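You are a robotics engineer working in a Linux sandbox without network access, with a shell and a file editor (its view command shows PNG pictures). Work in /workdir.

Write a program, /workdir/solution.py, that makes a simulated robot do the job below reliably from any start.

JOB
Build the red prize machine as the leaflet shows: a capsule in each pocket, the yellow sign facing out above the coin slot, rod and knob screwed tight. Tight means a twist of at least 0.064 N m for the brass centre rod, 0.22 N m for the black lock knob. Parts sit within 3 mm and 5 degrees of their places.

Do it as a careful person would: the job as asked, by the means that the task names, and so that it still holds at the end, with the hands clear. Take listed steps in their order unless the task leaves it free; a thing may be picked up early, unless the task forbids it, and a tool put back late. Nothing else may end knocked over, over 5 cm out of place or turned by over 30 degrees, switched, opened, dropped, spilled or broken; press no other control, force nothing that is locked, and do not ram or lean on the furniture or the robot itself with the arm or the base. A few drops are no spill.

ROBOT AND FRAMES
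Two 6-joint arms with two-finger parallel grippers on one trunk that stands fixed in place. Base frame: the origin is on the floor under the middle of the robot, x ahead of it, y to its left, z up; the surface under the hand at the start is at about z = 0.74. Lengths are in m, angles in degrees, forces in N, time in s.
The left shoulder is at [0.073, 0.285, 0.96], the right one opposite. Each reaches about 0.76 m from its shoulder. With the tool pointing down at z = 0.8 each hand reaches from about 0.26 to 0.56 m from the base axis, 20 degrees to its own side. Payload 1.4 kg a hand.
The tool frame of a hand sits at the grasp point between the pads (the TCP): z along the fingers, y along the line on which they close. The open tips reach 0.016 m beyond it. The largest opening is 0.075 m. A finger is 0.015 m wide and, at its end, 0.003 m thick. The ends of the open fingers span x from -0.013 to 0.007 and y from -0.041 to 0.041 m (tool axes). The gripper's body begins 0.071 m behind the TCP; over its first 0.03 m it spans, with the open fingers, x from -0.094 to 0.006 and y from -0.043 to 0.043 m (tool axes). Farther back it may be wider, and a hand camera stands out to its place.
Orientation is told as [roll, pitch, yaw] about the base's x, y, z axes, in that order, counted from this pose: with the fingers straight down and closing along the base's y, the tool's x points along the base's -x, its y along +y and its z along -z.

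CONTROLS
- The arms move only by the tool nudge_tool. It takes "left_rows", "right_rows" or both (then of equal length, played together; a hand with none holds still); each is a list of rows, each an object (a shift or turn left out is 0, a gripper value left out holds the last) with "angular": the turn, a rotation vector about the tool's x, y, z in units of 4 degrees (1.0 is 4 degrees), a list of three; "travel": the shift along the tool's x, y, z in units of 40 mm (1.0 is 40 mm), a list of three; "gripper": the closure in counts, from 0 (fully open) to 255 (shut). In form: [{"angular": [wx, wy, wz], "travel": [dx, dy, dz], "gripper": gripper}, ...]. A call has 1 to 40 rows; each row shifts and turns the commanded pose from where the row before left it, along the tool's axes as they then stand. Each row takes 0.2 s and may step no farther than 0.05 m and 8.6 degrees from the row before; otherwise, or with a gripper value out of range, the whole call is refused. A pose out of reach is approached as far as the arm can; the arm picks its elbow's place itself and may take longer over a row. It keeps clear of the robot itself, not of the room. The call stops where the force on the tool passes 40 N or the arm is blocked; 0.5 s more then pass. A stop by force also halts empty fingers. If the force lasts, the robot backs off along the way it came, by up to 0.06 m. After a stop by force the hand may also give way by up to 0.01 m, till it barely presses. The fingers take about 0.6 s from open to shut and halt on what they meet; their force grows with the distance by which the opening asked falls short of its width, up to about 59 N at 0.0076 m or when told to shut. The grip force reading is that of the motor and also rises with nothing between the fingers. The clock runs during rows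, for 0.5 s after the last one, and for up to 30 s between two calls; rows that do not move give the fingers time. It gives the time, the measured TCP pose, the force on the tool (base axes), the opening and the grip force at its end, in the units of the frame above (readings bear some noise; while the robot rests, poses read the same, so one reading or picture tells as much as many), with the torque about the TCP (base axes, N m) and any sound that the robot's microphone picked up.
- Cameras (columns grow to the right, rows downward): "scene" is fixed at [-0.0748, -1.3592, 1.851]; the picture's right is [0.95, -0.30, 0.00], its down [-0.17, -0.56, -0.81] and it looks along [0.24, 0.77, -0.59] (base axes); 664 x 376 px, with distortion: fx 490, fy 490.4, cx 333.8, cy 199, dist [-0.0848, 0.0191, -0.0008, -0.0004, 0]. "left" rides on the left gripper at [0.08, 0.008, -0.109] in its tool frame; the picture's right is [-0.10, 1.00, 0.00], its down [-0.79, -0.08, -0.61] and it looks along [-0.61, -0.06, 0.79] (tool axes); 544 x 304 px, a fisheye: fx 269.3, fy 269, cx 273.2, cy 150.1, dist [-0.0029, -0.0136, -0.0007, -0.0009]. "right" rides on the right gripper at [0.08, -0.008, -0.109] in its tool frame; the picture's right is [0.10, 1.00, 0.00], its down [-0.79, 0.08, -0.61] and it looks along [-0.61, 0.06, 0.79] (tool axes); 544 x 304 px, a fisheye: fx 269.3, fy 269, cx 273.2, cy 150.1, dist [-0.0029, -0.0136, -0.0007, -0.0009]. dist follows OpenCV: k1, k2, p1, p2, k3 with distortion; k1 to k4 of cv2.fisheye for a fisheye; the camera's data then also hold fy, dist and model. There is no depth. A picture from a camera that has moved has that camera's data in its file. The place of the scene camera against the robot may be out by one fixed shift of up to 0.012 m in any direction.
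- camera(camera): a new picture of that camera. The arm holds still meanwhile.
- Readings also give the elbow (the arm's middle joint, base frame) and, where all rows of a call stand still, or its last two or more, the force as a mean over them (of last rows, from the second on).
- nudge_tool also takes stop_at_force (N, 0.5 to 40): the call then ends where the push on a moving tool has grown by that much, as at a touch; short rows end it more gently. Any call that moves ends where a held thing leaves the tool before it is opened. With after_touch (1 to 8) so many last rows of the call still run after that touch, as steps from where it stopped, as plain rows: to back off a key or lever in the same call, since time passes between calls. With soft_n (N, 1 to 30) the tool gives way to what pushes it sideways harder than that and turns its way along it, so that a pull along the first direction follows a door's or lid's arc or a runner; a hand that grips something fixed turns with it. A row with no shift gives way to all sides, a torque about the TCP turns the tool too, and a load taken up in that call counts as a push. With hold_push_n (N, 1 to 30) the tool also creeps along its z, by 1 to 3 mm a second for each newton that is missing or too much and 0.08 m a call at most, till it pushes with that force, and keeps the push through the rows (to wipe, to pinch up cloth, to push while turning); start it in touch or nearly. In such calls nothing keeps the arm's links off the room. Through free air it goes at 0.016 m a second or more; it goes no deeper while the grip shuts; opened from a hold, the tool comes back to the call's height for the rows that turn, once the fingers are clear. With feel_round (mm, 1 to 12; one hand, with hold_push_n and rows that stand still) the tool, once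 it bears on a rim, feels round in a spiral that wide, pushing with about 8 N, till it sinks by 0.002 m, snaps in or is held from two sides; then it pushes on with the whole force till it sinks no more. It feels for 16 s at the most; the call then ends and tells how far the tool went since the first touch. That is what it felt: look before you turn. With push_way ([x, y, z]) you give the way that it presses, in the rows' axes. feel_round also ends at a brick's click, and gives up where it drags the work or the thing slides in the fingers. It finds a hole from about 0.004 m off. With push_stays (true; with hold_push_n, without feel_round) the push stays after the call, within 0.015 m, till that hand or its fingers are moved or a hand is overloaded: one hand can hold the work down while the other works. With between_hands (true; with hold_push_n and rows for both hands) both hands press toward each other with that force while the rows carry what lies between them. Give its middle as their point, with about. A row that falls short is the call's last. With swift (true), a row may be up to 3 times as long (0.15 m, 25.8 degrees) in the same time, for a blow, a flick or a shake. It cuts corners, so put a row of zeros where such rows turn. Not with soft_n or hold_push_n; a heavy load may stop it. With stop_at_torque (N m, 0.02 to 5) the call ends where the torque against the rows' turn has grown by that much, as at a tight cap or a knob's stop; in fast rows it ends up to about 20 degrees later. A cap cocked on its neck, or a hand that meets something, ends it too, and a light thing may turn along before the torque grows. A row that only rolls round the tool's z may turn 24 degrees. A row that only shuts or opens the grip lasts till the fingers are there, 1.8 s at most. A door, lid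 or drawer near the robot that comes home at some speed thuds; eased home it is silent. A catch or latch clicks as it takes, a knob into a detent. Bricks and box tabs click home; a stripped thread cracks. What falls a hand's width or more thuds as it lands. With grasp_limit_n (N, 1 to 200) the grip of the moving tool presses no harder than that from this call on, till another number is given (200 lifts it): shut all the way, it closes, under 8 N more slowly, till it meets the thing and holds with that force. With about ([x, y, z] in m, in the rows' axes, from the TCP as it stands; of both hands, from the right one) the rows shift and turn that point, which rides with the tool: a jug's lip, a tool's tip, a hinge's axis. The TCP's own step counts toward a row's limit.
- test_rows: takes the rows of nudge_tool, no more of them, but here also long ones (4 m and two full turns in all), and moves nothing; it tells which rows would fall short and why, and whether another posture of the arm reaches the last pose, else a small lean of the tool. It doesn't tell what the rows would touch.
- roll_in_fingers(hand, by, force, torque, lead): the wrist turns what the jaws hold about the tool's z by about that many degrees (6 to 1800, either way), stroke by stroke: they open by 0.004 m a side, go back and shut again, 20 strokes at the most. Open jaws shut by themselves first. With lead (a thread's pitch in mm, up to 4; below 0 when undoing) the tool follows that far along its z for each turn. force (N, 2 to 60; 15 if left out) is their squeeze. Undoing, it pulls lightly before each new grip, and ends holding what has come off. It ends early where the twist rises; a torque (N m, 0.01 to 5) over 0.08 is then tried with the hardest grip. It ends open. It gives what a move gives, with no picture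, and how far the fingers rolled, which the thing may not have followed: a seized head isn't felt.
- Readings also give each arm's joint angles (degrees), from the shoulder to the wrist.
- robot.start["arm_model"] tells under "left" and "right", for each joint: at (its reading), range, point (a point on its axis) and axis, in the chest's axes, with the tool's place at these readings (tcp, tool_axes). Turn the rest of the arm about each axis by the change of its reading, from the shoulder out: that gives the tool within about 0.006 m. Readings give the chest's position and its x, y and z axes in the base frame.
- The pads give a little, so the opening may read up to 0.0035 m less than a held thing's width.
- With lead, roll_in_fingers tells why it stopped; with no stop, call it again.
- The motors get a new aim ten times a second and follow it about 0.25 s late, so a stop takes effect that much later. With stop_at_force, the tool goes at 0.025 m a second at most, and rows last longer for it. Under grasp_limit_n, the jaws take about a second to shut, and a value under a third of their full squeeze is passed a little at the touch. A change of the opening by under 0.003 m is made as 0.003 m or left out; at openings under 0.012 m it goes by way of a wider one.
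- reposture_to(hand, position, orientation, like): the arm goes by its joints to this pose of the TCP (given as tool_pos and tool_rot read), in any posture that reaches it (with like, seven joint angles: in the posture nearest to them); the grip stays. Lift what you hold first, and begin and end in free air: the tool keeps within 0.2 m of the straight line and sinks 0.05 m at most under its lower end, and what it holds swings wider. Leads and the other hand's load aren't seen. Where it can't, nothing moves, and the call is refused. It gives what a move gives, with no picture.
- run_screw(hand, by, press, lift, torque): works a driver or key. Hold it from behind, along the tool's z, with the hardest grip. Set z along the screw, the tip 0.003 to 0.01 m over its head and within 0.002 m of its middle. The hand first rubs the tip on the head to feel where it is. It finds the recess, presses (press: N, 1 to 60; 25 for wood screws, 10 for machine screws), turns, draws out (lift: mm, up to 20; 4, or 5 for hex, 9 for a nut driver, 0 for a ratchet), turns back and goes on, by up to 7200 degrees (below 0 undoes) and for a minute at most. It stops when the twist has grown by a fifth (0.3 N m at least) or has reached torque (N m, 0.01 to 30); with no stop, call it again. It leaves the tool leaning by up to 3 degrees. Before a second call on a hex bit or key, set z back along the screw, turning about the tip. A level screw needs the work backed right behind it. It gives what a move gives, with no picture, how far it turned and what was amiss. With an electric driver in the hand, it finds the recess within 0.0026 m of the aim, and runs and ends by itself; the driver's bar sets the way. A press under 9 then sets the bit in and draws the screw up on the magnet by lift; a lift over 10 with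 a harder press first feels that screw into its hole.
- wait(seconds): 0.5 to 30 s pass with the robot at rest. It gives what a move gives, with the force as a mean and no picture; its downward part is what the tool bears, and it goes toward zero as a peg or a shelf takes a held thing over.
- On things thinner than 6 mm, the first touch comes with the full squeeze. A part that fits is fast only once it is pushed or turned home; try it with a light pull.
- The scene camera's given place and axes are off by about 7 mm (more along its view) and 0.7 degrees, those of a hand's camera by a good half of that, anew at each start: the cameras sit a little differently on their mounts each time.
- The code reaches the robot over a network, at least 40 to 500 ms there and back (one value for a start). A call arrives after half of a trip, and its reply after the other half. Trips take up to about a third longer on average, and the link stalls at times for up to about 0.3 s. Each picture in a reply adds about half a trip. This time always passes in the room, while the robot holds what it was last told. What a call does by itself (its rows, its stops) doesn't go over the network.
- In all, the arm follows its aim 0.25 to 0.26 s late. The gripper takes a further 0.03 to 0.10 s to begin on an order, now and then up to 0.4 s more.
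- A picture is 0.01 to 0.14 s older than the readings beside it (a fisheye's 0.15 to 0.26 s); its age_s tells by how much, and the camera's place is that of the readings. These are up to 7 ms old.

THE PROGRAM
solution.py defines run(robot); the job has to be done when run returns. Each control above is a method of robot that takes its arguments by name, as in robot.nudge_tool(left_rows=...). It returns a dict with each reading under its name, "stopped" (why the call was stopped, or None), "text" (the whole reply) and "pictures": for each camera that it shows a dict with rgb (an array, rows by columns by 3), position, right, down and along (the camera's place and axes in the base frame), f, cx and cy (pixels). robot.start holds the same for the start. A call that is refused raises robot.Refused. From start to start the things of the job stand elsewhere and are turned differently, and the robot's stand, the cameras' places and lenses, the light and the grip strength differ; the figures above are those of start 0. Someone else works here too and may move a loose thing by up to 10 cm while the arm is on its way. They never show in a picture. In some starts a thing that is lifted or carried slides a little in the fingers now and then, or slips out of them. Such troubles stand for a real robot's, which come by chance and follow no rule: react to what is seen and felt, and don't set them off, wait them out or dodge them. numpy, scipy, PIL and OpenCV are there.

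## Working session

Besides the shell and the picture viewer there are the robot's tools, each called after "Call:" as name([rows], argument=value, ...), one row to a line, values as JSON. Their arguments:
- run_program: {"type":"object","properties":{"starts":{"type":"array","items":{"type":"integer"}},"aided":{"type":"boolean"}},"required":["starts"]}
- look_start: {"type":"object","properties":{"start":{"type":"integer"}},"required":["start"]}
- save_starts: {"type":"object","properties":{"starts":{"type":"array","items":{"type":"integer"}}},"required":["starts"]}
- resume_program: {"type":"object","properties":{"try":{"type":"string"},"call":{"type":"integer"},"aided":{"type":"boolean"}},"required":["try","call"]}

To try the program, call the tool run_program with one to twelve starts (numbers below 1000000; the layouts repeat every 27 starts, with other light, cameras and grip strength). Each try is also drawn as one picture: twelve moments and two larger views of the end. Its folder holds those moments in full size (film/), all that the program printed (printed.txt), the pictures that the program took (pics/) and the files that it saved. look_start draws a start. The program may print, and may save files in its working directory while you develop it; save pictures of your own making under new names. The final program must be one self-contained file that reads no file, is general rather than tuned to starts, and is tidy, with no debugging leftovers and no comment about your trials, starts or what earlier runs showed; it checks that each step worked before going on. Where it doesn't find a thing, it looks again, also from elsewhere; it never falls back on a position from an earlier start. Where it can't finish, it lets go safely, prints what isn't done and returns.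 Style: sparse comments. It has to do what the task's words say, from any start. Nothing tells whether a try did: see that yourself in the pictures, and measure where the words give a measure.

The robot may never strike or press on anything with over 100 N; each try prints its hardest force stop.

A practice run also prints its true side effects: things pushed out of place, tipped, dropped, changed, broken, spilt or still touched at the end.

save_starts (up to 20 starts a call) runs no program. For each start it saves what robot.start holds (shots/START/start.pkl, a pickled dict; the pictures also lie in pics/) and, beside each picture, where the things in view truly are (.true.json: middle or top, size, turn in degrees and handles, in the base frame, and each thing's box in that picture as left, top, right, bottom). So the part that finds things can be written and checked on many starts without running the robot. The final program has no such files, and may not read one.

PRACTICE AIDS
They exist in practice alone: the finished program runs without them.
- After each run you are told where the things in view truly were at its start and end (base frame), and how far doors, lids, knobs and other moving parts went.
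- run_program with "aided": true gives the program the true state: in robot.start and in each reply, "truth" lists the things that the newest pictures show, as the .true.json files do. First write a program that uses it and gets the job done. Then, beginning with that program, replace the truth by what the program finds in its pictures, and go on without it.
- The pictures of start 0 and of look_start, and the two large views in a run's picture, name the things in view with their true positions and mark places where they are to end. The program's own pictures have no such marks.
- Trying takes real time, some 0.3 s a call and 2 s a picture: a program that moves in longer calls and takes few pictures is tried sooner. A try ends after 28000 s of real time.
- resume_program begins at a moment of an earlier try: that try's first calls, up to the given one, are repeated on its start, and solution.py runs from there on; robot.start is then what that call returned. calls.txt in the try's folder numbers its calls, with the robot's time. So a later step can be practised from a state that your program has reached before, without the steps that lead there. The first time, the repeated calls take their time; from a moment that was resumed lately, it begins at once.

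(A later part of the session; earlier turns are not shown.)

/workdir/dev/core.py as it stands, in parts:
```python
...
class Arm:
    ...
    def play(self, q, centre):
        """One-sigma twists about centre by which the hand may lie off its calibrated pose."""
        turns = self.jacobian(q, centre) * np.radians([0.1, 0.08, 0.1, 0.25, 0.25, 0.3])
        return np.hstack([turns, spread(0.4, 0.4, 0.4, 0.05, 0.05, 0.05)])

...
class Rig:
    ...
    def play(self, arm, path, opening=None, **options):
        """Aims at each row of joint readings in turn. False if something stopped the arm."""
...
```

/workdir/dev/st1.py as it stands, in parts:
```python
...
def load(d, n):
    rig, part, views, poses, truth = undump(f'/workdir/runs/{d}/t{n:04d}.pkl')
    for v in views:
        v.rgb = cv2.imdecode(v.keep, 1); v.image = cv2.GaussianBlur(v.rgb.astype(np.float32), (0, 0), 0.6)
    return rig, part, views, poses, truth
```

View /workdir/runs/041_start223/film.png

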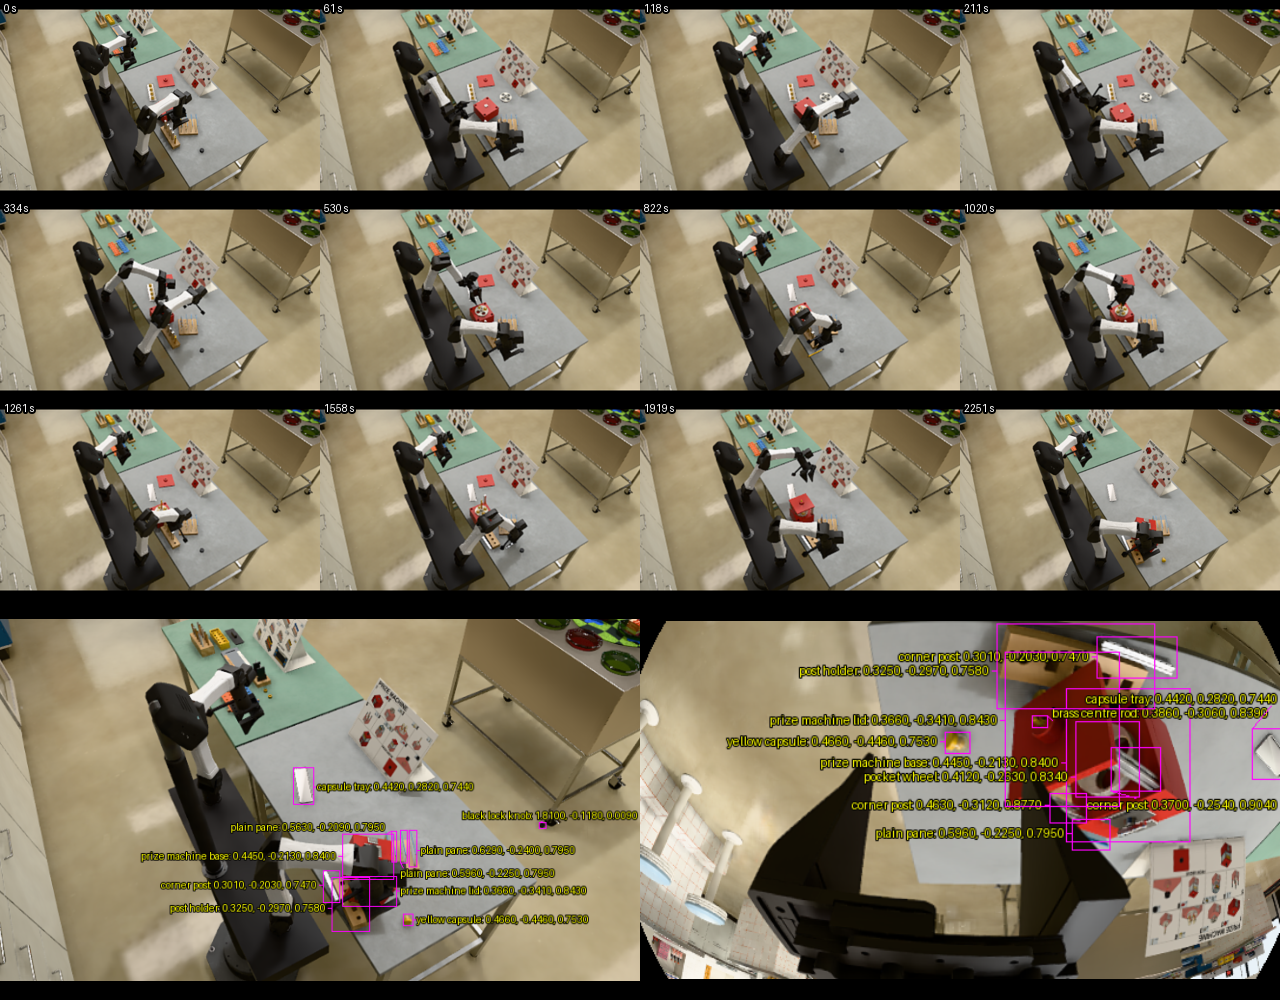

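```bash
cd /workdir; cat src/h_work.py
```

```text
# ---------------------------------------------------------------- handling

def grips(heights, tilts, turns, sideways=(0,), by_tips=False):
    """Tool poses in a part's frame, with their costs; heights maps the fingertips' heights to costs."""
    poses, costs = [], []
    for (z, z_cost), tilt, turn, x in itertools.product(heights.items(), tilts, turns, sideways):
        tool = pitched(-tilt * DEG) @ DOWN
        tip = apply(tool, (0.007 * np.sign(tilt), 0, 0.016))
        poses.append(yawed(turn * DEG) @ shift(x - by_tips * max(tip[0], 0), 0, z - tip[2]) @ tool)
        costs.append(z_cost + (abs(tilt - 8) / 30) ** 2 + abs(x) * 30)
    return np.array(poses), np.array(costs)


class Kind:
    """How one kind of part is taken, carried and put in.

    width and gape are the fingers' openings on it and round it; draw lifts it out of its rack;
    entry is its height over its seat at the first touch, short the height at which it is let go,
    caught the height under which it finds the rest of its way by itself; span is the half length
    that has to line up; loose and seated tell how it may lie off."""

    def __init__(self, holds, width, gape, force, draw, entry, loose, seated=None, short=0.0, caught=0.003, span=0.0):
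        self.holds, self.costs = holds
        self.width, self.gape, self.force = width, gape, force
        self.draw, self.entry, self.short, self.caught, self.span = draw, entry, short, caught, span
        self.loose, self.seated = spread(*loose), spread(*seated or (1, 1, 0, 0, 0, 0))

    def held_at(self, opening):
        return -min(0.004, 0.6 * self.width) < opening - self.width < 0.0016


Source = namedtuple("Source", "holder seat grasp hold draw")
PITCH, THREAD = 0.00125, {ROD: 0.0075, KNOB: 0.008}
FLAT = (POST, PANE, SIGN)
PECKS = 0.001 * np.array([(0, 0), (0, 0), (0, 0), (0, 1), (0, -1), (1, 0), (-1, 0), (1, 1), (-1, -1), (1, -1), (-1, 1), (0, 0)])
ROUND, SQUARE, TILTS = range(0, 360, 15), range(0, 360, 90), range(-10, 71, 10)
KINDS = {
    WHEEL: Kind(grips({0.017: 0}, TILTS, ROUND), 0.0228, 0.045, 40, 0.03, 0.01, (4, 4, 0, 0, 0, 4), (0.5, 0.5, 0, 0, 0, 2),
                span=0.015),
    CAPSULE: Kind(grips({0.013: 0, 0.017: 4}, TILTS, ROUND), 0.026, 0.04, 14, 0.03, 0.014, (3, 3, 0, 0, 0, 0), short=0.005, caught=0.007),
    ROD: Kind(grips({0.065: 0, 0.085: 0.4}, TILTS, ROUND), 0.011, 0.028, 60, 0.045, 0.027, (3, 3, 0, 1, 1, 0), (0.4, 0.4, 0, 0.1, 0.1, 0),
              caught=0.008),
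    POST: Kind(grips({0.062: 0, 0.085: 0.4}, TILTS, SQUARE), 0.0132, 0.028, 50, 0.045, 0.024, (3, 3, 0, 1, 1, 2),
               (0.6, 0.6, 0, 0.2, 0.2, 1.5), caught=0.013, span=0.01),
    PANE: Kind(grips({0.07: 0, 0.08: 0.3}, range(-40, 71, 10), (0, 180), (0, -0.015)), 0.002, 0.018, 60, 0.035, 0.1,
               (3, 3, 0, 2, 0.3, 1.5), caught=0.009, span=0.053),
    LID: Kind(grips({0.0125: 0}, TILTS, ROUND), 0.0347, 0.055, 60, 0.03, 0.041, (4, 4, 0, 0, 0, 3), span=0.05),
    KNOB: Kind(grips({0.003: 0}, TILTS, ROUND), 0.029, 0.05, 35, 0.03, 0.005, (4, 4, 0, 0, 0, 0)),
}
KINDS[SIGN] = KINDS[PANE]
KINDS[BASE] = Kind(grips({DECK + 0.0015: 0}, TILTS, SQUARE, by_tips=True), 0.022, 0.042, 60, 0, 0, (4, 4, 0, 0, 0, 3))
KINDS[PANE_RACK] = Kind(grips({0.075: 0, 0.085: 1.5}, range(-40, 71, 10), (0, 180), (0.02, 0, -0.02, -0.04)), 0.002, 0.028, 60,
                        0, 0, (4, 4, 0, 0, 0, 3))
WALLS = [yawed(angle) @ shift(0, -CORNER, DECK) for angle in QUARTERS]


class Worker(Finder):
    """Takes parts and puts them in their seats."""

    def __init__(self, robot):
        super().__init__(robot)
        self.tried = []

    def play(self, arm, path, opening=None, **options):
        through = super().play(arm, path, opening, **options)
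        if arm.held and not KINDS[arm.held.shape].held_at(arm.opening):
            part, arm.held = arm.held, None
            below = yawed(heading(part.pose), (*part.pos[:2], TABLE))
            part.holder, part.seat = arm.source[:2]
            if np.linalg.norm(part.pos[:2] - below[:2, 3]) > 0.01:
                part.holder, part.seat = None, below
            self.fingers(arm, KINDS[part.shape].gape)
            raise Trouble(f"the {part.name} slipped out of the fingers")
        return through

    def confirm(self, view, part, doubt=1.0):
        """Fits a part that is not in the fingers. False if it is not there, None if too little of its place is in view."""
        before = {body: body.seat for body in self.room.bodies}
        seen = True
        if part.holder not in (None, self.base):
            fit = self.place([view], part.holder, 0.7 * doubt)
            self.note('holder', fit, part.holder)
            if fit.samples < 70:
                fit.undo()
            else:
                seen, doubt = fit.shows(part.holder, 0.36 if part.holder.shape is TRAY else 0.54), 0.5
        loose = spread(3, 3, 0, 0, 0, 3) if part.fallen else own_axes(part, KINDS[part.shape].loose)
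        fit = self.refine([view], {part: doubt * loose})
        self.note('confirm', fit, part)
        if seen and fit.shows(part, 0.33 if part.shape is CAPSULE else 0.5):
            return True
        for body, seat in before.items():
            body.seat = seat
        return None if seen and fit.samples < 30 else False

    def locate(self, arm, part):
        """Takes a close look at a part, and searches for it if it is not where it was."""
        for attempt in range(4):
            thing = part.holder or part
            top = part.skin[part.shape.skin[:, 2] > part.shape.height - 0.01]
            self.park(self.room.other(arm))
            view = self.look(arm, top, (0.16, 0.34 + 0.04 * attempt), (45, 80),
                             lambda q, cameras: -6 * np.linalg.norm(cameras[:, :3, 3] - part.middle, axis=1),
                             [part], 0.9 - 0.1 * attempt, [thing.skin] * (thing.shape is PANE_RACK), 5000)
            if view and self.confirm(view, part):
                return
            if thing is self.base:
                self.follow_base()
            elif attempt and (part.shape is CAPSULE or part.fallen):
                break
            elif thing.shape in PATTERNS and (attempt or thing is part and not part.fallen):
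                self.search([thing], [], [thing.pos[:2]] * 2)
        raise Trouble(f"the {part.name} is not to be seen")

    @staticmethod
    def racked(part):
        return part.holder is not None and part.holder.shape is PANE_RACK

    def neighbours(self, part):
        """The panes beside this one in the rack, which a finger may tip out of its way."""
        return [pane for pane in self.riders(part.holder) if pane is not part and self.racked(pane)]

    def tipped(self, part):
        """The pose in which a part is gripped: a pane is tipped in its slot toward the robot."""
        if not self.racked(part):
            return part.pose
        upright = yawed(heading(part.pose), part.pos)
        return upright @ frame(about(0, 4 * DEG * upright[:2, 1] @ unit((part.pos - self.right.foot)[:2])))

    def astride(self, part, holds):
        """The tool's poses with the open fingers round the part."""
        tools = self.tipped(part) @ holds
        tools[..., 3] = (part.pose @ holds)[..., 3]
        return tools

    def handroom(self, arm, q, part):
        """The room round the hand at the part, with nothing else between the fingers."""
        kind = KINDS[part.shape]
        return np.min([self.room.clearance(arm, q, opening, [part], loaded=False, alone=True, yielding=self.neighbours(part))
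                       for opening in (kind.gape, kind.width / 2)], axis=0)

    def staleness(self, thing, arm, q):
        """A cost for postures like those in which the thing has been tried for."""
        return sum(2 * np.exp(-(self.room.effort(q, old) / 0.08) ** 2) for *key, old in self.tried if key == [thing, arm])

    @staticmethod
    def holds(part):
        """The holds on the part as it stands or lies, and their costs."""
        if not part.fallen:
            return KINDS[part.shape].holds, KINDS[part.shape].costs
        tilt, turns = (180, SQUARE) if lean(part.pose) > 140 * DEG else (90, (0, 180))
        radius, along = part.shape.skin[:, 0].max(), np.array([0, -0.27, 0.27]) * part.shape.height
        holds, costs = grips({0.0025: 0, radius - 0.004: 0.5, radius - 0.002: 3}, range(-40, 61, 10), turns, along)
        return inverse(part.shape.resting(tilt)) @ holds, costs

    def choose(self, part, seats):
        """The arm, hold and seat that suit best, or None."""
        kind, turn = KINDS[part.shape], 1.8 * (part.shape in THREAD and not part.fallen)
        holds, costs = self.holds(part)
        stages = ((-turn, kind.short), (-turn / 2, kind.entry / 2), (0, kind.entry + 0.012), (0, 0.7 * self.rise(part)))
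        options = []
        for arm in self.arms:
            tools = self.astride(part, holds)
            taking = np.array([arm.solve(shift(z=z) @ tools) for z in (0, self.draw(part), self.rise(part))])
            usable = arm.margin(taking).min(0)
            if usable.max() > 3:
                usable[usable > 3] *= self.handroom(arm, taking[0, usable > 3], part) > 0.0015
            stale = self.staleness(part, arm, taking[0])
            for seat in seats:
                putting = np.array([arm.solve(shift(z=z) @ self.base.pose @ seat @ yawed(a) @ holds) for a, z in stages])
                overhung = (seat @ holds)[:, 2, 0] > 0.7
                margin = np.minimum(usable, arm.margin(putting).min(0)) * ~overhung
                cost = costs + stale + 8 / np.maximum(margin, 1) + 0.3 * self.room.effort(taking[0], putting[0])
                options += [(cost[i], arm, i, seat, np.vstack([taking[:, i], putting[:, i]])) for i in np.flatnonzero(margin > 3)]
        best = None
        for cost, arm, i, seat, q in sorted(options, key=lambda option: option[0])[:150 if part.fallen else 1000]:
            if best and cost > best[0]:
                break
            room = self.handroom(arm, q, part)
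            cost += 0.004 / max(np.delete(room, [0, 3]).min(), 1e-4)
            if room.min() > 0.0015 and (best is None or cost < best[0]):
                best = cost, arm, holds[i], seat
        return best and best[1:]

    @staticmethod
    def rise(part):
        """How far above its hold the hand comes in."""
        return part.shape.height - KINDS[part.shape].holds[:, 2, 3].min() + 0.025

    def draw(self, part):
        """How far the part is lifted to come free."""
        kind = KINDS[part.shape]
        return kind.entry + 0.01 if part.holder is self.base else kind.draw

    def go(self, arm, pose, opening=None):
        goal = arm.solve(pose)
        if arm.margin(goal) < 0:
            raise Trouble(f"the {arm.name} arm does not reach")
        if self.room.clearance(arm, goal)[0] < min(0.02, self.room.clearance(arm, goal, alone=True)[0]):
            self.park(self.room.other(arm))
        for room in (0.02, 0.02, 0.012, 0.008):
            if self.travel(arm, goal, opening, room):
                return
            self.park(self.room.other(arm))
        raise Trouble(f"no way for the {arm.name} arm")

    def headroom(self, arm, pose, most):
        """How far, up to most, the arm's reach lets the tool rise from pose."""
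        heights = np.linspace(0, most, 16)
        within = arm.margin(arm.solve(np.array([shift(z=z) @ pose for z in heights[1:]]))) > 0.5
        return heights[np.cumprod(within).sum()]

    def grip(self, arm, part, hold, gape):
        """Comes down on a part and shuts the fingers on it."""
        kind = KINDS[part.shape]
        above = shift(z=self.rise(part)) @ self.astride(part, hold)
        self.go(arm, above, gape)
        self.settle(arm, above, within=0.0015)
        if self.confirm(self.view(arm), part, 0.4) is False:
            raise Trouble(f"the {part.name} is not under the hand")
        low = shift(z=0.002) @ self.astride(part, hold)
        self.slide(arm, shift(z=self.headroom(arm, low, self.rise(part))) @ low, low, 0.008)
        if not np.allclose(part.pose, self.tipped(part)):
            part.pose = self.tipped(part)
            self.slide(arm, low, part.pose @ hold, 0.003)
        self.settle(arm, part.pose @ hold, within=0.0012)
        if np.linalg.norm((arm.tool() - part.pose @ hold)[:3, 3]) < 0.005:
            self.fingers(arm, 0, kind.force)
        if not kind.held_at(arm.opening):
            self.withdraw(arm, part, gape)
            raise Trouble(f"the fingers missed the {part.name}")

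    def unclasp(self, arm, gape):
        self.play(arm, [arm.joints] * 2)
        self.fingers(arm, gape)
        if arm.adrift and arm.margin(arm.joints) > 1:
            self.settle(arm, arm.tool(), within=0.002)

    def withdraw(self, arm, part, gape):
        self.unclasp(arm, gape)
        rise = self.headroom(arm, arm.tool(), self.rise(part))
        if rise:
            self.slide(arm, arm.tool(), shift(z=rise) @ arm.tool(), 0.008)

    def take(self, part, seats):
        """Grips the part with a hold that suits one of the seats. Returns the arm and that seat."""
        choice = self.choose(part, seats)
        self.locate(choice[0] if choice else self.nearer(part), part)
        choice = self.choose(part, seats)
        if not choice:
            raise Trouble(f"no hold on the {part.name} brings it to its place")
        arm, hold, seat = choice
        self.note('fetch %s %s tilt %.0f' % (part.name, arm.name, lean(hold @ DOWN) / DEG))
        self.tried.append((part, arm, arm.solve(self.astride(part, hold))))
        self.grip(arm, part, hold, KINDS[part.shape].gape)
        arm.grasp = inverse(arm.tool()) @ part.pose
        arm.grasp[1, 3] -= (arm.grasp @ np.r_[hold[:3, 3], 1])[1]
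        arm.held, arm.source = part, Source(part.holder, part.seat, arm.grasp.copy(), hold, self.draw(part))
        part.holder, part.seat = None, part.pose
        return arm, seat

    def lift(self, arm):
        """Draws the gripped part out of its place."""
        part, source = arm.held, arm.source
        start = (source.holder.pose @ source.seat if source.holder else source.seat) @ source.hold
        self.slide(arm, start, shift(z=max(source.draw, self.headroom(arm, start, source.draw + 0.02))) @ start, 0.006)
        if arm.tool()[2, 3] - start[2, 3] < 0.5 * source.draw:
            self.slide(arm, arm.tool(), start, 0.004)
            self.release(arm, source.holder, source.seat)
            raise Trouble(f"the {part.name} does not come free")

    def watch(self, arm, seat, used):
        """The other hand looks at the held part over its seat, along the line on which the fingers close,
        from a place not yet used."""
        watcher, across, skin = self.room.other(arm), arm.tool()[:3, 1], arm.held.shape.skin
        foot = apply(self.base.pose @ seat, skin[skin[:, 2] < 0.001] + UP * (KINDS[arm.held.shape].entry + 0.007))

        def crosswise(q, cameras):
            rays, stale = cameras[:, :3, 3] - foot.mean(0), crowding(cameras, used, 0.07)
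            return 3 * np.minimum(np.abs(unit(rays) @ across), 0.75) - 6 * np.linalg.norm(rays, axis=1) - stale

        if watcher.opening < 0.07:
            self.fingers(watcher, 0.075)
        for share in (0.7, 0.4):
            view = self.look(watcher, foot, (0.16, 0.36), (18, 60), crosswise, share=share, also=[arm.held.skin, self.deck()], count=8000)
            if view:
                return used.append(view)

    @staticmethod
    def square_up(arm):
        """The pads centre the held part, and lay a flat one along themselves."""
        across = unit(arm.grasp[1, :3] * [1, 1, 0])
        across = across.round() if arm.held.shape in FLAT else across
        arm.grasp = frame(rotation(np.cross(arm.grasp[:3, :3] @ across, [0, 1, 0]))) @ arm.grasp
        arm.grasp[1, 3] = 0
        arm.held.pose = arm.tool() @ arm.grasp

    @staticmethod
    def leeway(arm, doubt):
        """One-sigma twists by which the held part may lie off: in the fingers, and with the hand."""
        part, tool = arm.held, arm.tool()
        axes = np.array([np.cross(tool[:3, 1], part.pose[:3, 2]), tool[:3, 1], part.pose[:3, 2]]).T
        sigmas = spread(1.5 * doubt, 0.5, 1.5 * doubt, 0.35, 2 * doubt, 0.35 if part.shape in FLAT else 1.2 * doubt)
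        shifts, turns = (axes @ half for half in np.split(sigmas, 2))
        return np.vstack([shifts - skew(part.middle - tool[:3, 3]) @ turns, turns])

    def find_slip(self, arm, views, most):
        """Finds how far, up to most, the held part has slid down in the fingers."""
        part, scored = arm.held, []
        self.note('SNAP', (arm, views))
        self.square_up(arm)
        overlap = part.shape.height + 0.016 - inverse(arm.grasp)[2, 3]
        for slip in np.arange(0, max(0.001, min(most, 0.45 * overlap)), 0.005):
            part.pose = shift(z=-slip) @ arm.tool() @ arm.grasp
            fit = self.refine(views, {part: self.leeway(arm, 1.3)}, [self.base])
            scored.append((fit.score(part) - 4 * (slip > 0), inverse(arm.tool()) @ part.pose))
            fit.undo()
        self.note('slip ' + ' '.join('%.0f(%.0f)' % (s, 1e3 * (arm.tool() @ (arm.grasp - g))[2, 3]) for s, g in scored))
        arm.grasp = max(scored, key=lambda entry: entry[0])[1]

    def measure(self, arm, views, doubt, anchors):
        """Finds how the held part, and the seated parts that are to take it, lie against the machine."""
        part = arm.held
        self.square_up(arm)
        free = {body: own_axes(body, doubt * KINDS[body.shape].seated) for body in anchors}
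        fit = self.refine(views, {**free, part: self.leeway(arm, doubt)}, [self.base])
        arm.grasp = inverse(arm.tool()) @ part.pose
        return fit

    def aimed(self, arm, seat, height):
        """The tool's pose with the held part that high over its seat."""
        return self.base.pose @ shift(z=height) @ seat @ inverse(arm.grasp)

    def offset(self, part, seat):
        """The twist from the seat to the part."""
        return twist_between(self.base.pose @ seat, part.pose)

    def trued(self, seat, anchors):
        """The seat, moved to where the parts that form it stand."""
        if not anchors:
            return seat
        if anchors[0].shape is WHEEL:
            wheel = anchors[0].seat
            return yawed(wrap(heading(wheel), math.pi / 2), (*wheel[:2, 3], 0)) @ seat
        tops = np.array([apply(body.seat, (0, 0, body.shape.height))[:2] for body in anchors])
        turn = 0.0
        if len(anchors) > 1:
            found, meant = (p - p.mean(0) for p in (tops @ [1, 1j], np.sign(tops) @ [1, 1j]))
            turn = np.angle(found @ meant.conj())
        return yawed(heading(seat) + turn, (*tops.mean(0), seat[2, 3]))

    def hover(self, arm, seat, anchors, aside):
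        """Brings the held part just over its seat, watched by both cameras.

        Returns the true seat, or None if the base is no longer there."""
        part = arm.held
        kind = KINDS[part.shape]
        for turn in range(4):
            views = [self.view(arm), self.view(self.room.other(arm))]
            if not self.track(views):
                self.note('lost base')
                return None
            over = self.offset(part, seat)[2] - kind.entry
            if not turn:
                self.find_slip(arm, views, over + 0.004)
            fit = self.measure(arm, views, 0.4 if turn else 1.0, anchors)
            if max(fit.support(part, view)[0] for view in views) < (0.45 if part.shape is CAPSULE else 0.6):
                fit.undo()
                arm.grasp = inverse(arm.tool()) @ part.pose
                fit = self.measure(arm, views, 2.5, anchors)
            true = self.trued(seat, anchors) @ aside
            off = self.offset(part, true)
            self.note("hover", fit, part, off)
            if turn and (turn == 3 or np.linalg.norm(off * [1, 1, 0, 0.02, 0.02, kind.span]) < 0.0007):
                return true
            if off[2] > kind.entry + 0.012:
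                self.slide(arm, arm.tool(), self.aimed(arm, true, kind.entry + 0.007), 0.006)
            self.settle(arm, self.aimed(arm, true, kind.entry + 0.004), part.pos)

    def lower(self, arm, seat, end):
        """Lets the held part down till it is that high over its seat or comes to bear. Returns its height."""
        kind = KINDS[arm.held.shape]
        aim = height = self.offset(arm.held, seat)[2]
        while height > end + 0.001 and height - aim < 0.009:
            step = 0.009 if height > kind.entry - 0.008 else 0.016
            start, aim = aim, max(min(aim, height) - step, min(end - 0.003, aim - 0.004))
            self.slide(arm, self.aimed(arm, seat, start), self.aimed(arm, seat, aim), step / 6, shake=0.8)
            height = self.offset(arm.held, seat)[2]
            self.note("low %.1f" % (aim * 1e3), None, None, self.offset(arm.held, seat))
        return height

    def back_off(self, arm, seat, height):
        self.play(arm, [arm.joints] * 2)
        self.slide(arm, arm.tool(), self.aimed(arm, seat, height), 0.005)

    def insert(self, arm, seat, anchors=()):
        """Puts the held part in. Where it lands on a rim, lifts it, looks again and tries next to it."""
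        part, used, true = arm.held, [], None
        kind = KINDS[part.shape]
        for attempt, (x, y) in enumerate(PECKS):
            height = kind.entry + 0.008 + 0.8 * self.headroom(arm, self.aimed(arm, seat, kind.entry + 0.008), 0.025)
            if true is None:
                self.go(arm, self.aimed(arm, seat, height))
            if true is None or attempt % 2 == 0:
                self.watch(arm, seat, used)
            true = self.hover(arm, seat, anchors, shift(x, y))
            if true is None:
                self.follow_base()
                continue
            down = self.lower(arm, true, kind.short) < kind.caught
            off = twist_between(self.base.pose @ true, part.pose, part.middle)
            if down and np.linalg.norm(off * [1, 1, 0, 0, 0, kind.span]) < 0.004:
                return true @ shift(-x, -y)
            self.back_off(arm, true, height)
        raise Trouble(f"the {part.name} does not go in")

    def release(self, arm, holder=None, seat=None):
        part, arm.held = arm.held, None
        part.holder, part.seat = holder, part.pose if seat is None else seat
        self.withdraw(arm, part, KINDS[part.shape].gape)

    def sweep(self, arm, grip, start, end, rise=(0, 0), **options):
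        """Swings the tool round the machine's axis. Returns the angle reached, and whether that is the end."""
        count = 2 + int(abs(end - start) / (8 * DEG))
        poses = [self.base.pose @ yawed(a, UP * z) @ grip for a, z in np.linspace((start, rise[0]), (end, rise[1]), count)]
        through = self.play(arm, arm.solve(np.array(poses)), **options)
        return end + wrap(heading(arm.tool() @ inverse(poses[-1]))), through

    def stroke(self, arm, part, grip):
        """The widest free span of angles round the machine's axis."""
        angles = np.arange(-36, 37) * 5 * DEG
        q = arm.solve(np.array([self.base.pose @ yawed(a) @ grip for a in angles]))
        free = arm.margin(q) > 5
        free[free] = self.handroom(arm, q[free], part) > 0.002
        low = high = 36
        while low > 0 and free[low - 1] and low > 4:
            low -= 1
        while high < 72 and free[high + 1] and high - low < 34:
            high += 1
        return angles[high], angles[low]

    def screw(self, arm, seat, torque):
        """Turns the held part clockwise, stroke by stroke, till it is down and resists with that torque."""
        part = arm.held
        kind, turns = KINDS[part.shape], THREAD[part.shape] / PITCH
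        slip = (inverse(arm.grasp) - arm.source.hold)[2, 3]
        grip = inverse(self.base.pose) @ shift(z=-self.offset(part, seat)[2] - slip) @ arm.tool()
        high, low = self.stroke(arm, part, grip)
        angle = self.sweep(arm, grip, 0, low, (-0.005, -0.005), stop_at_torque=torque)[0] if slip < 0.003 else 0.0
        turned, stops, sunk = -angle / (2 * math.pi), 0, 0.0
        arm.held, part.holder, part.seat = None, self.base, shift(z=-THREAD[part.shape]) @ seat
        while stops < (2 if turned > turns - 1 else 5) and turned < 2 * turns + 1 and high - low > 0.5:
            sunk = -PITCH * min(turned, turns)
            self.unclasp(arm, kind.gape)
            self.sweep(arm, grip, angle, high, (sunk, sunk))
            self.settle(arm, self.base.pose @ yawed(high, UP * sunk) @ grip, within=0.0015)
            self.fingers(arm, 0, kind.force)
            angle = high
            if not kind.held_at(arm.opening):
                break
            angle, through = self.sweep(arm, grip, high, low, (sunk, sunk - 0.001), stop_at_torque=torque)
            turned += (high - angle) / (2 * math.pi)
            stops = 0 if through else stops + kind.held_at(arm.opening)
            self.note("stroke", None, None, np.array([turned * .36, arm.opening, 0, angle, 0, 0]))
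        self.unclasp(arm, kind.gape)
        self.sweep(arm, grip, angle, 0.0, (sunk, sunk))
        self.withdraw(arm, part, kind.gape)
        if stops < 2:
            raise Trouble(f"the {part.name} does not come tight")
        print(f"The {part.name} resists {torque} N m after {turned:.1f} turns.")
```

```bash
cd /workdir; cat dev/st1.py; cat dev/y2.py; python3 - <<'E'
import pickle, numpy as np
np.set_printoptions(suppress=True, precision=1, linewidth=200)
L=pickle.load(open('runs/041_start223/play.pkl','rb'))
for e in L:
    if 868<=e[0]<=886: print(e[0], e[1], np.degrees(e[2]), np.degrees(e[4]), e[5])
E
sed -n 872,882p runs/041_start223/calls.txt; ls runs/041_start223/pics | tail -40 | tr '\n' ' '
```

```text
import glob, sys, time
exec(''.join(open(f).read() for f in sorted(glob.glob('/workdir/src/*.py'))) + open('/workdir/dev/devlib.py').read())
Finder.note = lambda *a: None
def load(d, n):
    rig, part, views, poses, truth = undump(f'/workdir/runs/{d}/t{n:04d}.pkl')
    for v in views:
        v.rgb = cv2.imdecode(v.keep, 1); v.image = cv2.GaussianBlur(v.rgb.astype(np.float32), (0, 0), 0.6)
    return rig, part, views, poses, truth
_note = Finder.note
def note2_(self, tag, fit=None, part=None, off=None):
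    if tag != 'STRAY': return _note(self, tag, fit, part, off)
    if not hasattr(self, 'robot') or self.robot is None: return
    views, poses, found = fit
    for v in views: v.keep = cv2.imencode('.png', v.rgb)[1]
    dump((self, part, views, poses, self.robot.truth), f't{self.robot.n:04d}.pkl')
    best = ' '.join('%.2f@%.0f' % (s, lean(p) / DEG) for s, p in sorted(found, key=lambda e: -e[0])[:5])
    _note(self, f'stray {len(poses)} [{best}]', self.refine(self.clearest(views, part), {}, [part]) if found else None, part)
Finder.note = note2_
_lift = Worker.lift
def lift_(self, arm):
    _lift(self, arm)
    part, rng = arm.held, np.random.default_rng(self.robot.n)
    if part.shape in STRAYS and not getattr(part, 'dropped', False) and self.mounted(WHEEL):
        part.dropped = True
        if part.shape in (CAPSULE, POST) and len(self.mounted(part.shape)) % 2 == 0: return
        stick = part.shape in (POST, ROD)
            a, b = rng.uniform(0, 2 * math.pi, 2)
            tilt = (rng.uniform(4, 20) if stick else rng.uniform(30 + (part.shape is KNOB) * max(0, 60 - tries / 8), 150)) * DEG
            d = rng.uniform(0.012, 0.09)
            pose = nudged(arm.tool(), np.r_[d * math.cos(a), d * math.sin(a), rng.uniform(-0.03, 0.02 + 0.06 * (part.shape is KNOB)), tilt * math.cos(b), tilt * math.sin(b), 0], part.middle)
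            q = arm.solve(pose)
            if arm.margin(q) > 5 and self.room.clearance(arm, q, 0.06)[0] > 0.012 and (not stick or pose[0, 3] + 0.1 * math.sin(b) > 0.27) and self.travel(arm, q, room=0.01): break
        print(f'#{self.robot.n} DROP {part.name} tilt {tilt / DEG:.0f}')
        self.fingers(arm, 0.06)
Worker.lift = lift_
_mount = Builder.mount
def mount_(self, part, *a, **k):
    self.robot.limit = self.robot.n + (330 if part.shape in THREAD else 220)
    if part.shape is CAPSULE and len(self.mounted(CAPSULE)) == 2 and part.holder:
        part.seat = shift(-0.03) @ part.seat; print('FAKE MOVE')
    try:
        _mount(self, part, *a, **k)
        if getattr(part, 'dropped', False): print(f'#{self.robot.n} DONE {part.name}')
    except (Trouble, TimeoutError) as t:
        self.robot.limit = 1e9
        print(f'#{self.robot.n} FAIL {part.name}: {t}')
        if part.shape not in STRAYS: raise
        self.clear_away()
Builder.mount = mount_
T0 = time.time()
_view2 = Rig.view
def view2_(self, arm):
    if time.time() - T0 > 62 * 60 or time.process_time() > 900: raise RuntimeError('out of time')
    if self.robot.n > self.robot.__dict__.get('limit', 1e9): raise TimeoutError('too long')
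    return _view2(self, arm)
Rig.view = view2_
@guarded
def run(robot):
    spy = Spy(robot); rig = Builder(spy)
    steps(rig, spy, 'prepare wheel capsules rod posts lid knob clear_away'.split())
868 left [-31.5  13.4  90.9  55.6  95.1 -41.6] [-31.4  13.3  90.6  55.8  94.7 -41.5] [-0.7, 0.6, -0.8]
870 left [35.6 -5.4 97.4 75.7 98.7 34.7] [35.7 -5.3 97.3 75.4 98.5 34.6] [1.2, -0.7, -0.2]
871 right [ -2.6  13.8  81.7  62.1  92.2 -14.9] [ -2.7  13.6  81.1  62.9  91.9 -15.3] [-1.0, -0.7, -0.5]
873 right [  1.1  14.8 103.5  70.2 112.   -1.1] [  0.9  14.6 103.3  70.2 111.5  -1.1] [0.4, 0.0, 1.2]
875 right [ 63.8  63.6  64.1  31.   60.4 110. ] [ 63.7  62.7  64.8  30.8  60.5 109.8] [0.3, -0.3, -0.8]
877 right [-35.6  -5.4  97.4  75.7  81.3 -34.7] [-35.6  -5.2  97.1  75.9  80.9 -34.6] [0.7, 0.0, 0.8]
879 right [ 63.8  63.6  64.1  31.   60.4 110. ] [ 63.8  63.1  65.1  30.5  60.7 109.9] [-0.2, -0.3, 0.5]
880 right [-16.  -14.5 104.9  75.1  85.9 -15.5] [-16.1 -14.4 105.   75.   85.8 -15.7] [0.3, 0.3, 0.7]
881 left [ 32.6 -13.9 125.2  80.1 100.1  26.9] [ 33.  -13.9 125.1  79.9  99.8  27.1] [0.2, 0.1, 0.6]
883 right [-35.6  -5.4  97.4  75.7  81.3 -34.7] [-35.7  -5.9  98.1  75.3  81.9 -34.7] [-0.2, 0.9, -0.3]
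884 left [ 50.5   3.8 119.3  81.2 104.6  47.4] [ 50.3   3.3 119.7  80.8 104.   47.2] [0.1, -0.4, 0.1]
886 left [ 18.7   1.4 112.5  79.4 101.3  23.8] [ 18.8   1.2 113.   79.3 101.8  23.7] [-1.0, -0.7, -1.7]
872 2072.5 s camera
873 2074.6 s nudge_tool
874 2074.6 s camera
875 2083.1 s nudge_tool
876 2083.1 s camera
877 2090.0 s nudge_tool
878 2098.7 s nudge_tool
879 2103.5 s nudge_tool
880 2109.5 s nudge_tool
881 2111.3 s nudge_tool
882 2111.4 s camera
956_left.json 956_left.png 958_left.json 958_left.png 960_left.json 960_left.png 964_right.json 964_right.png 966_right.json 966_right.png 968_right.json 968_right.png 971_left.json 971_left.png 973_left.json 973_left.png 975_left.json 975_left.png 977_left.json 977_left.png 979_left.json 979_left.png 981_left.json 981_left.png 983_left.json 983_left.png 985_left.json 985_left.png 987_left.json 987_left.png 990_right.json 990_right.png 993_left.json 993_left.png 995_left.json 995_left.png 997_left.json 997_left.png 999_left.json 999_left.png 
```

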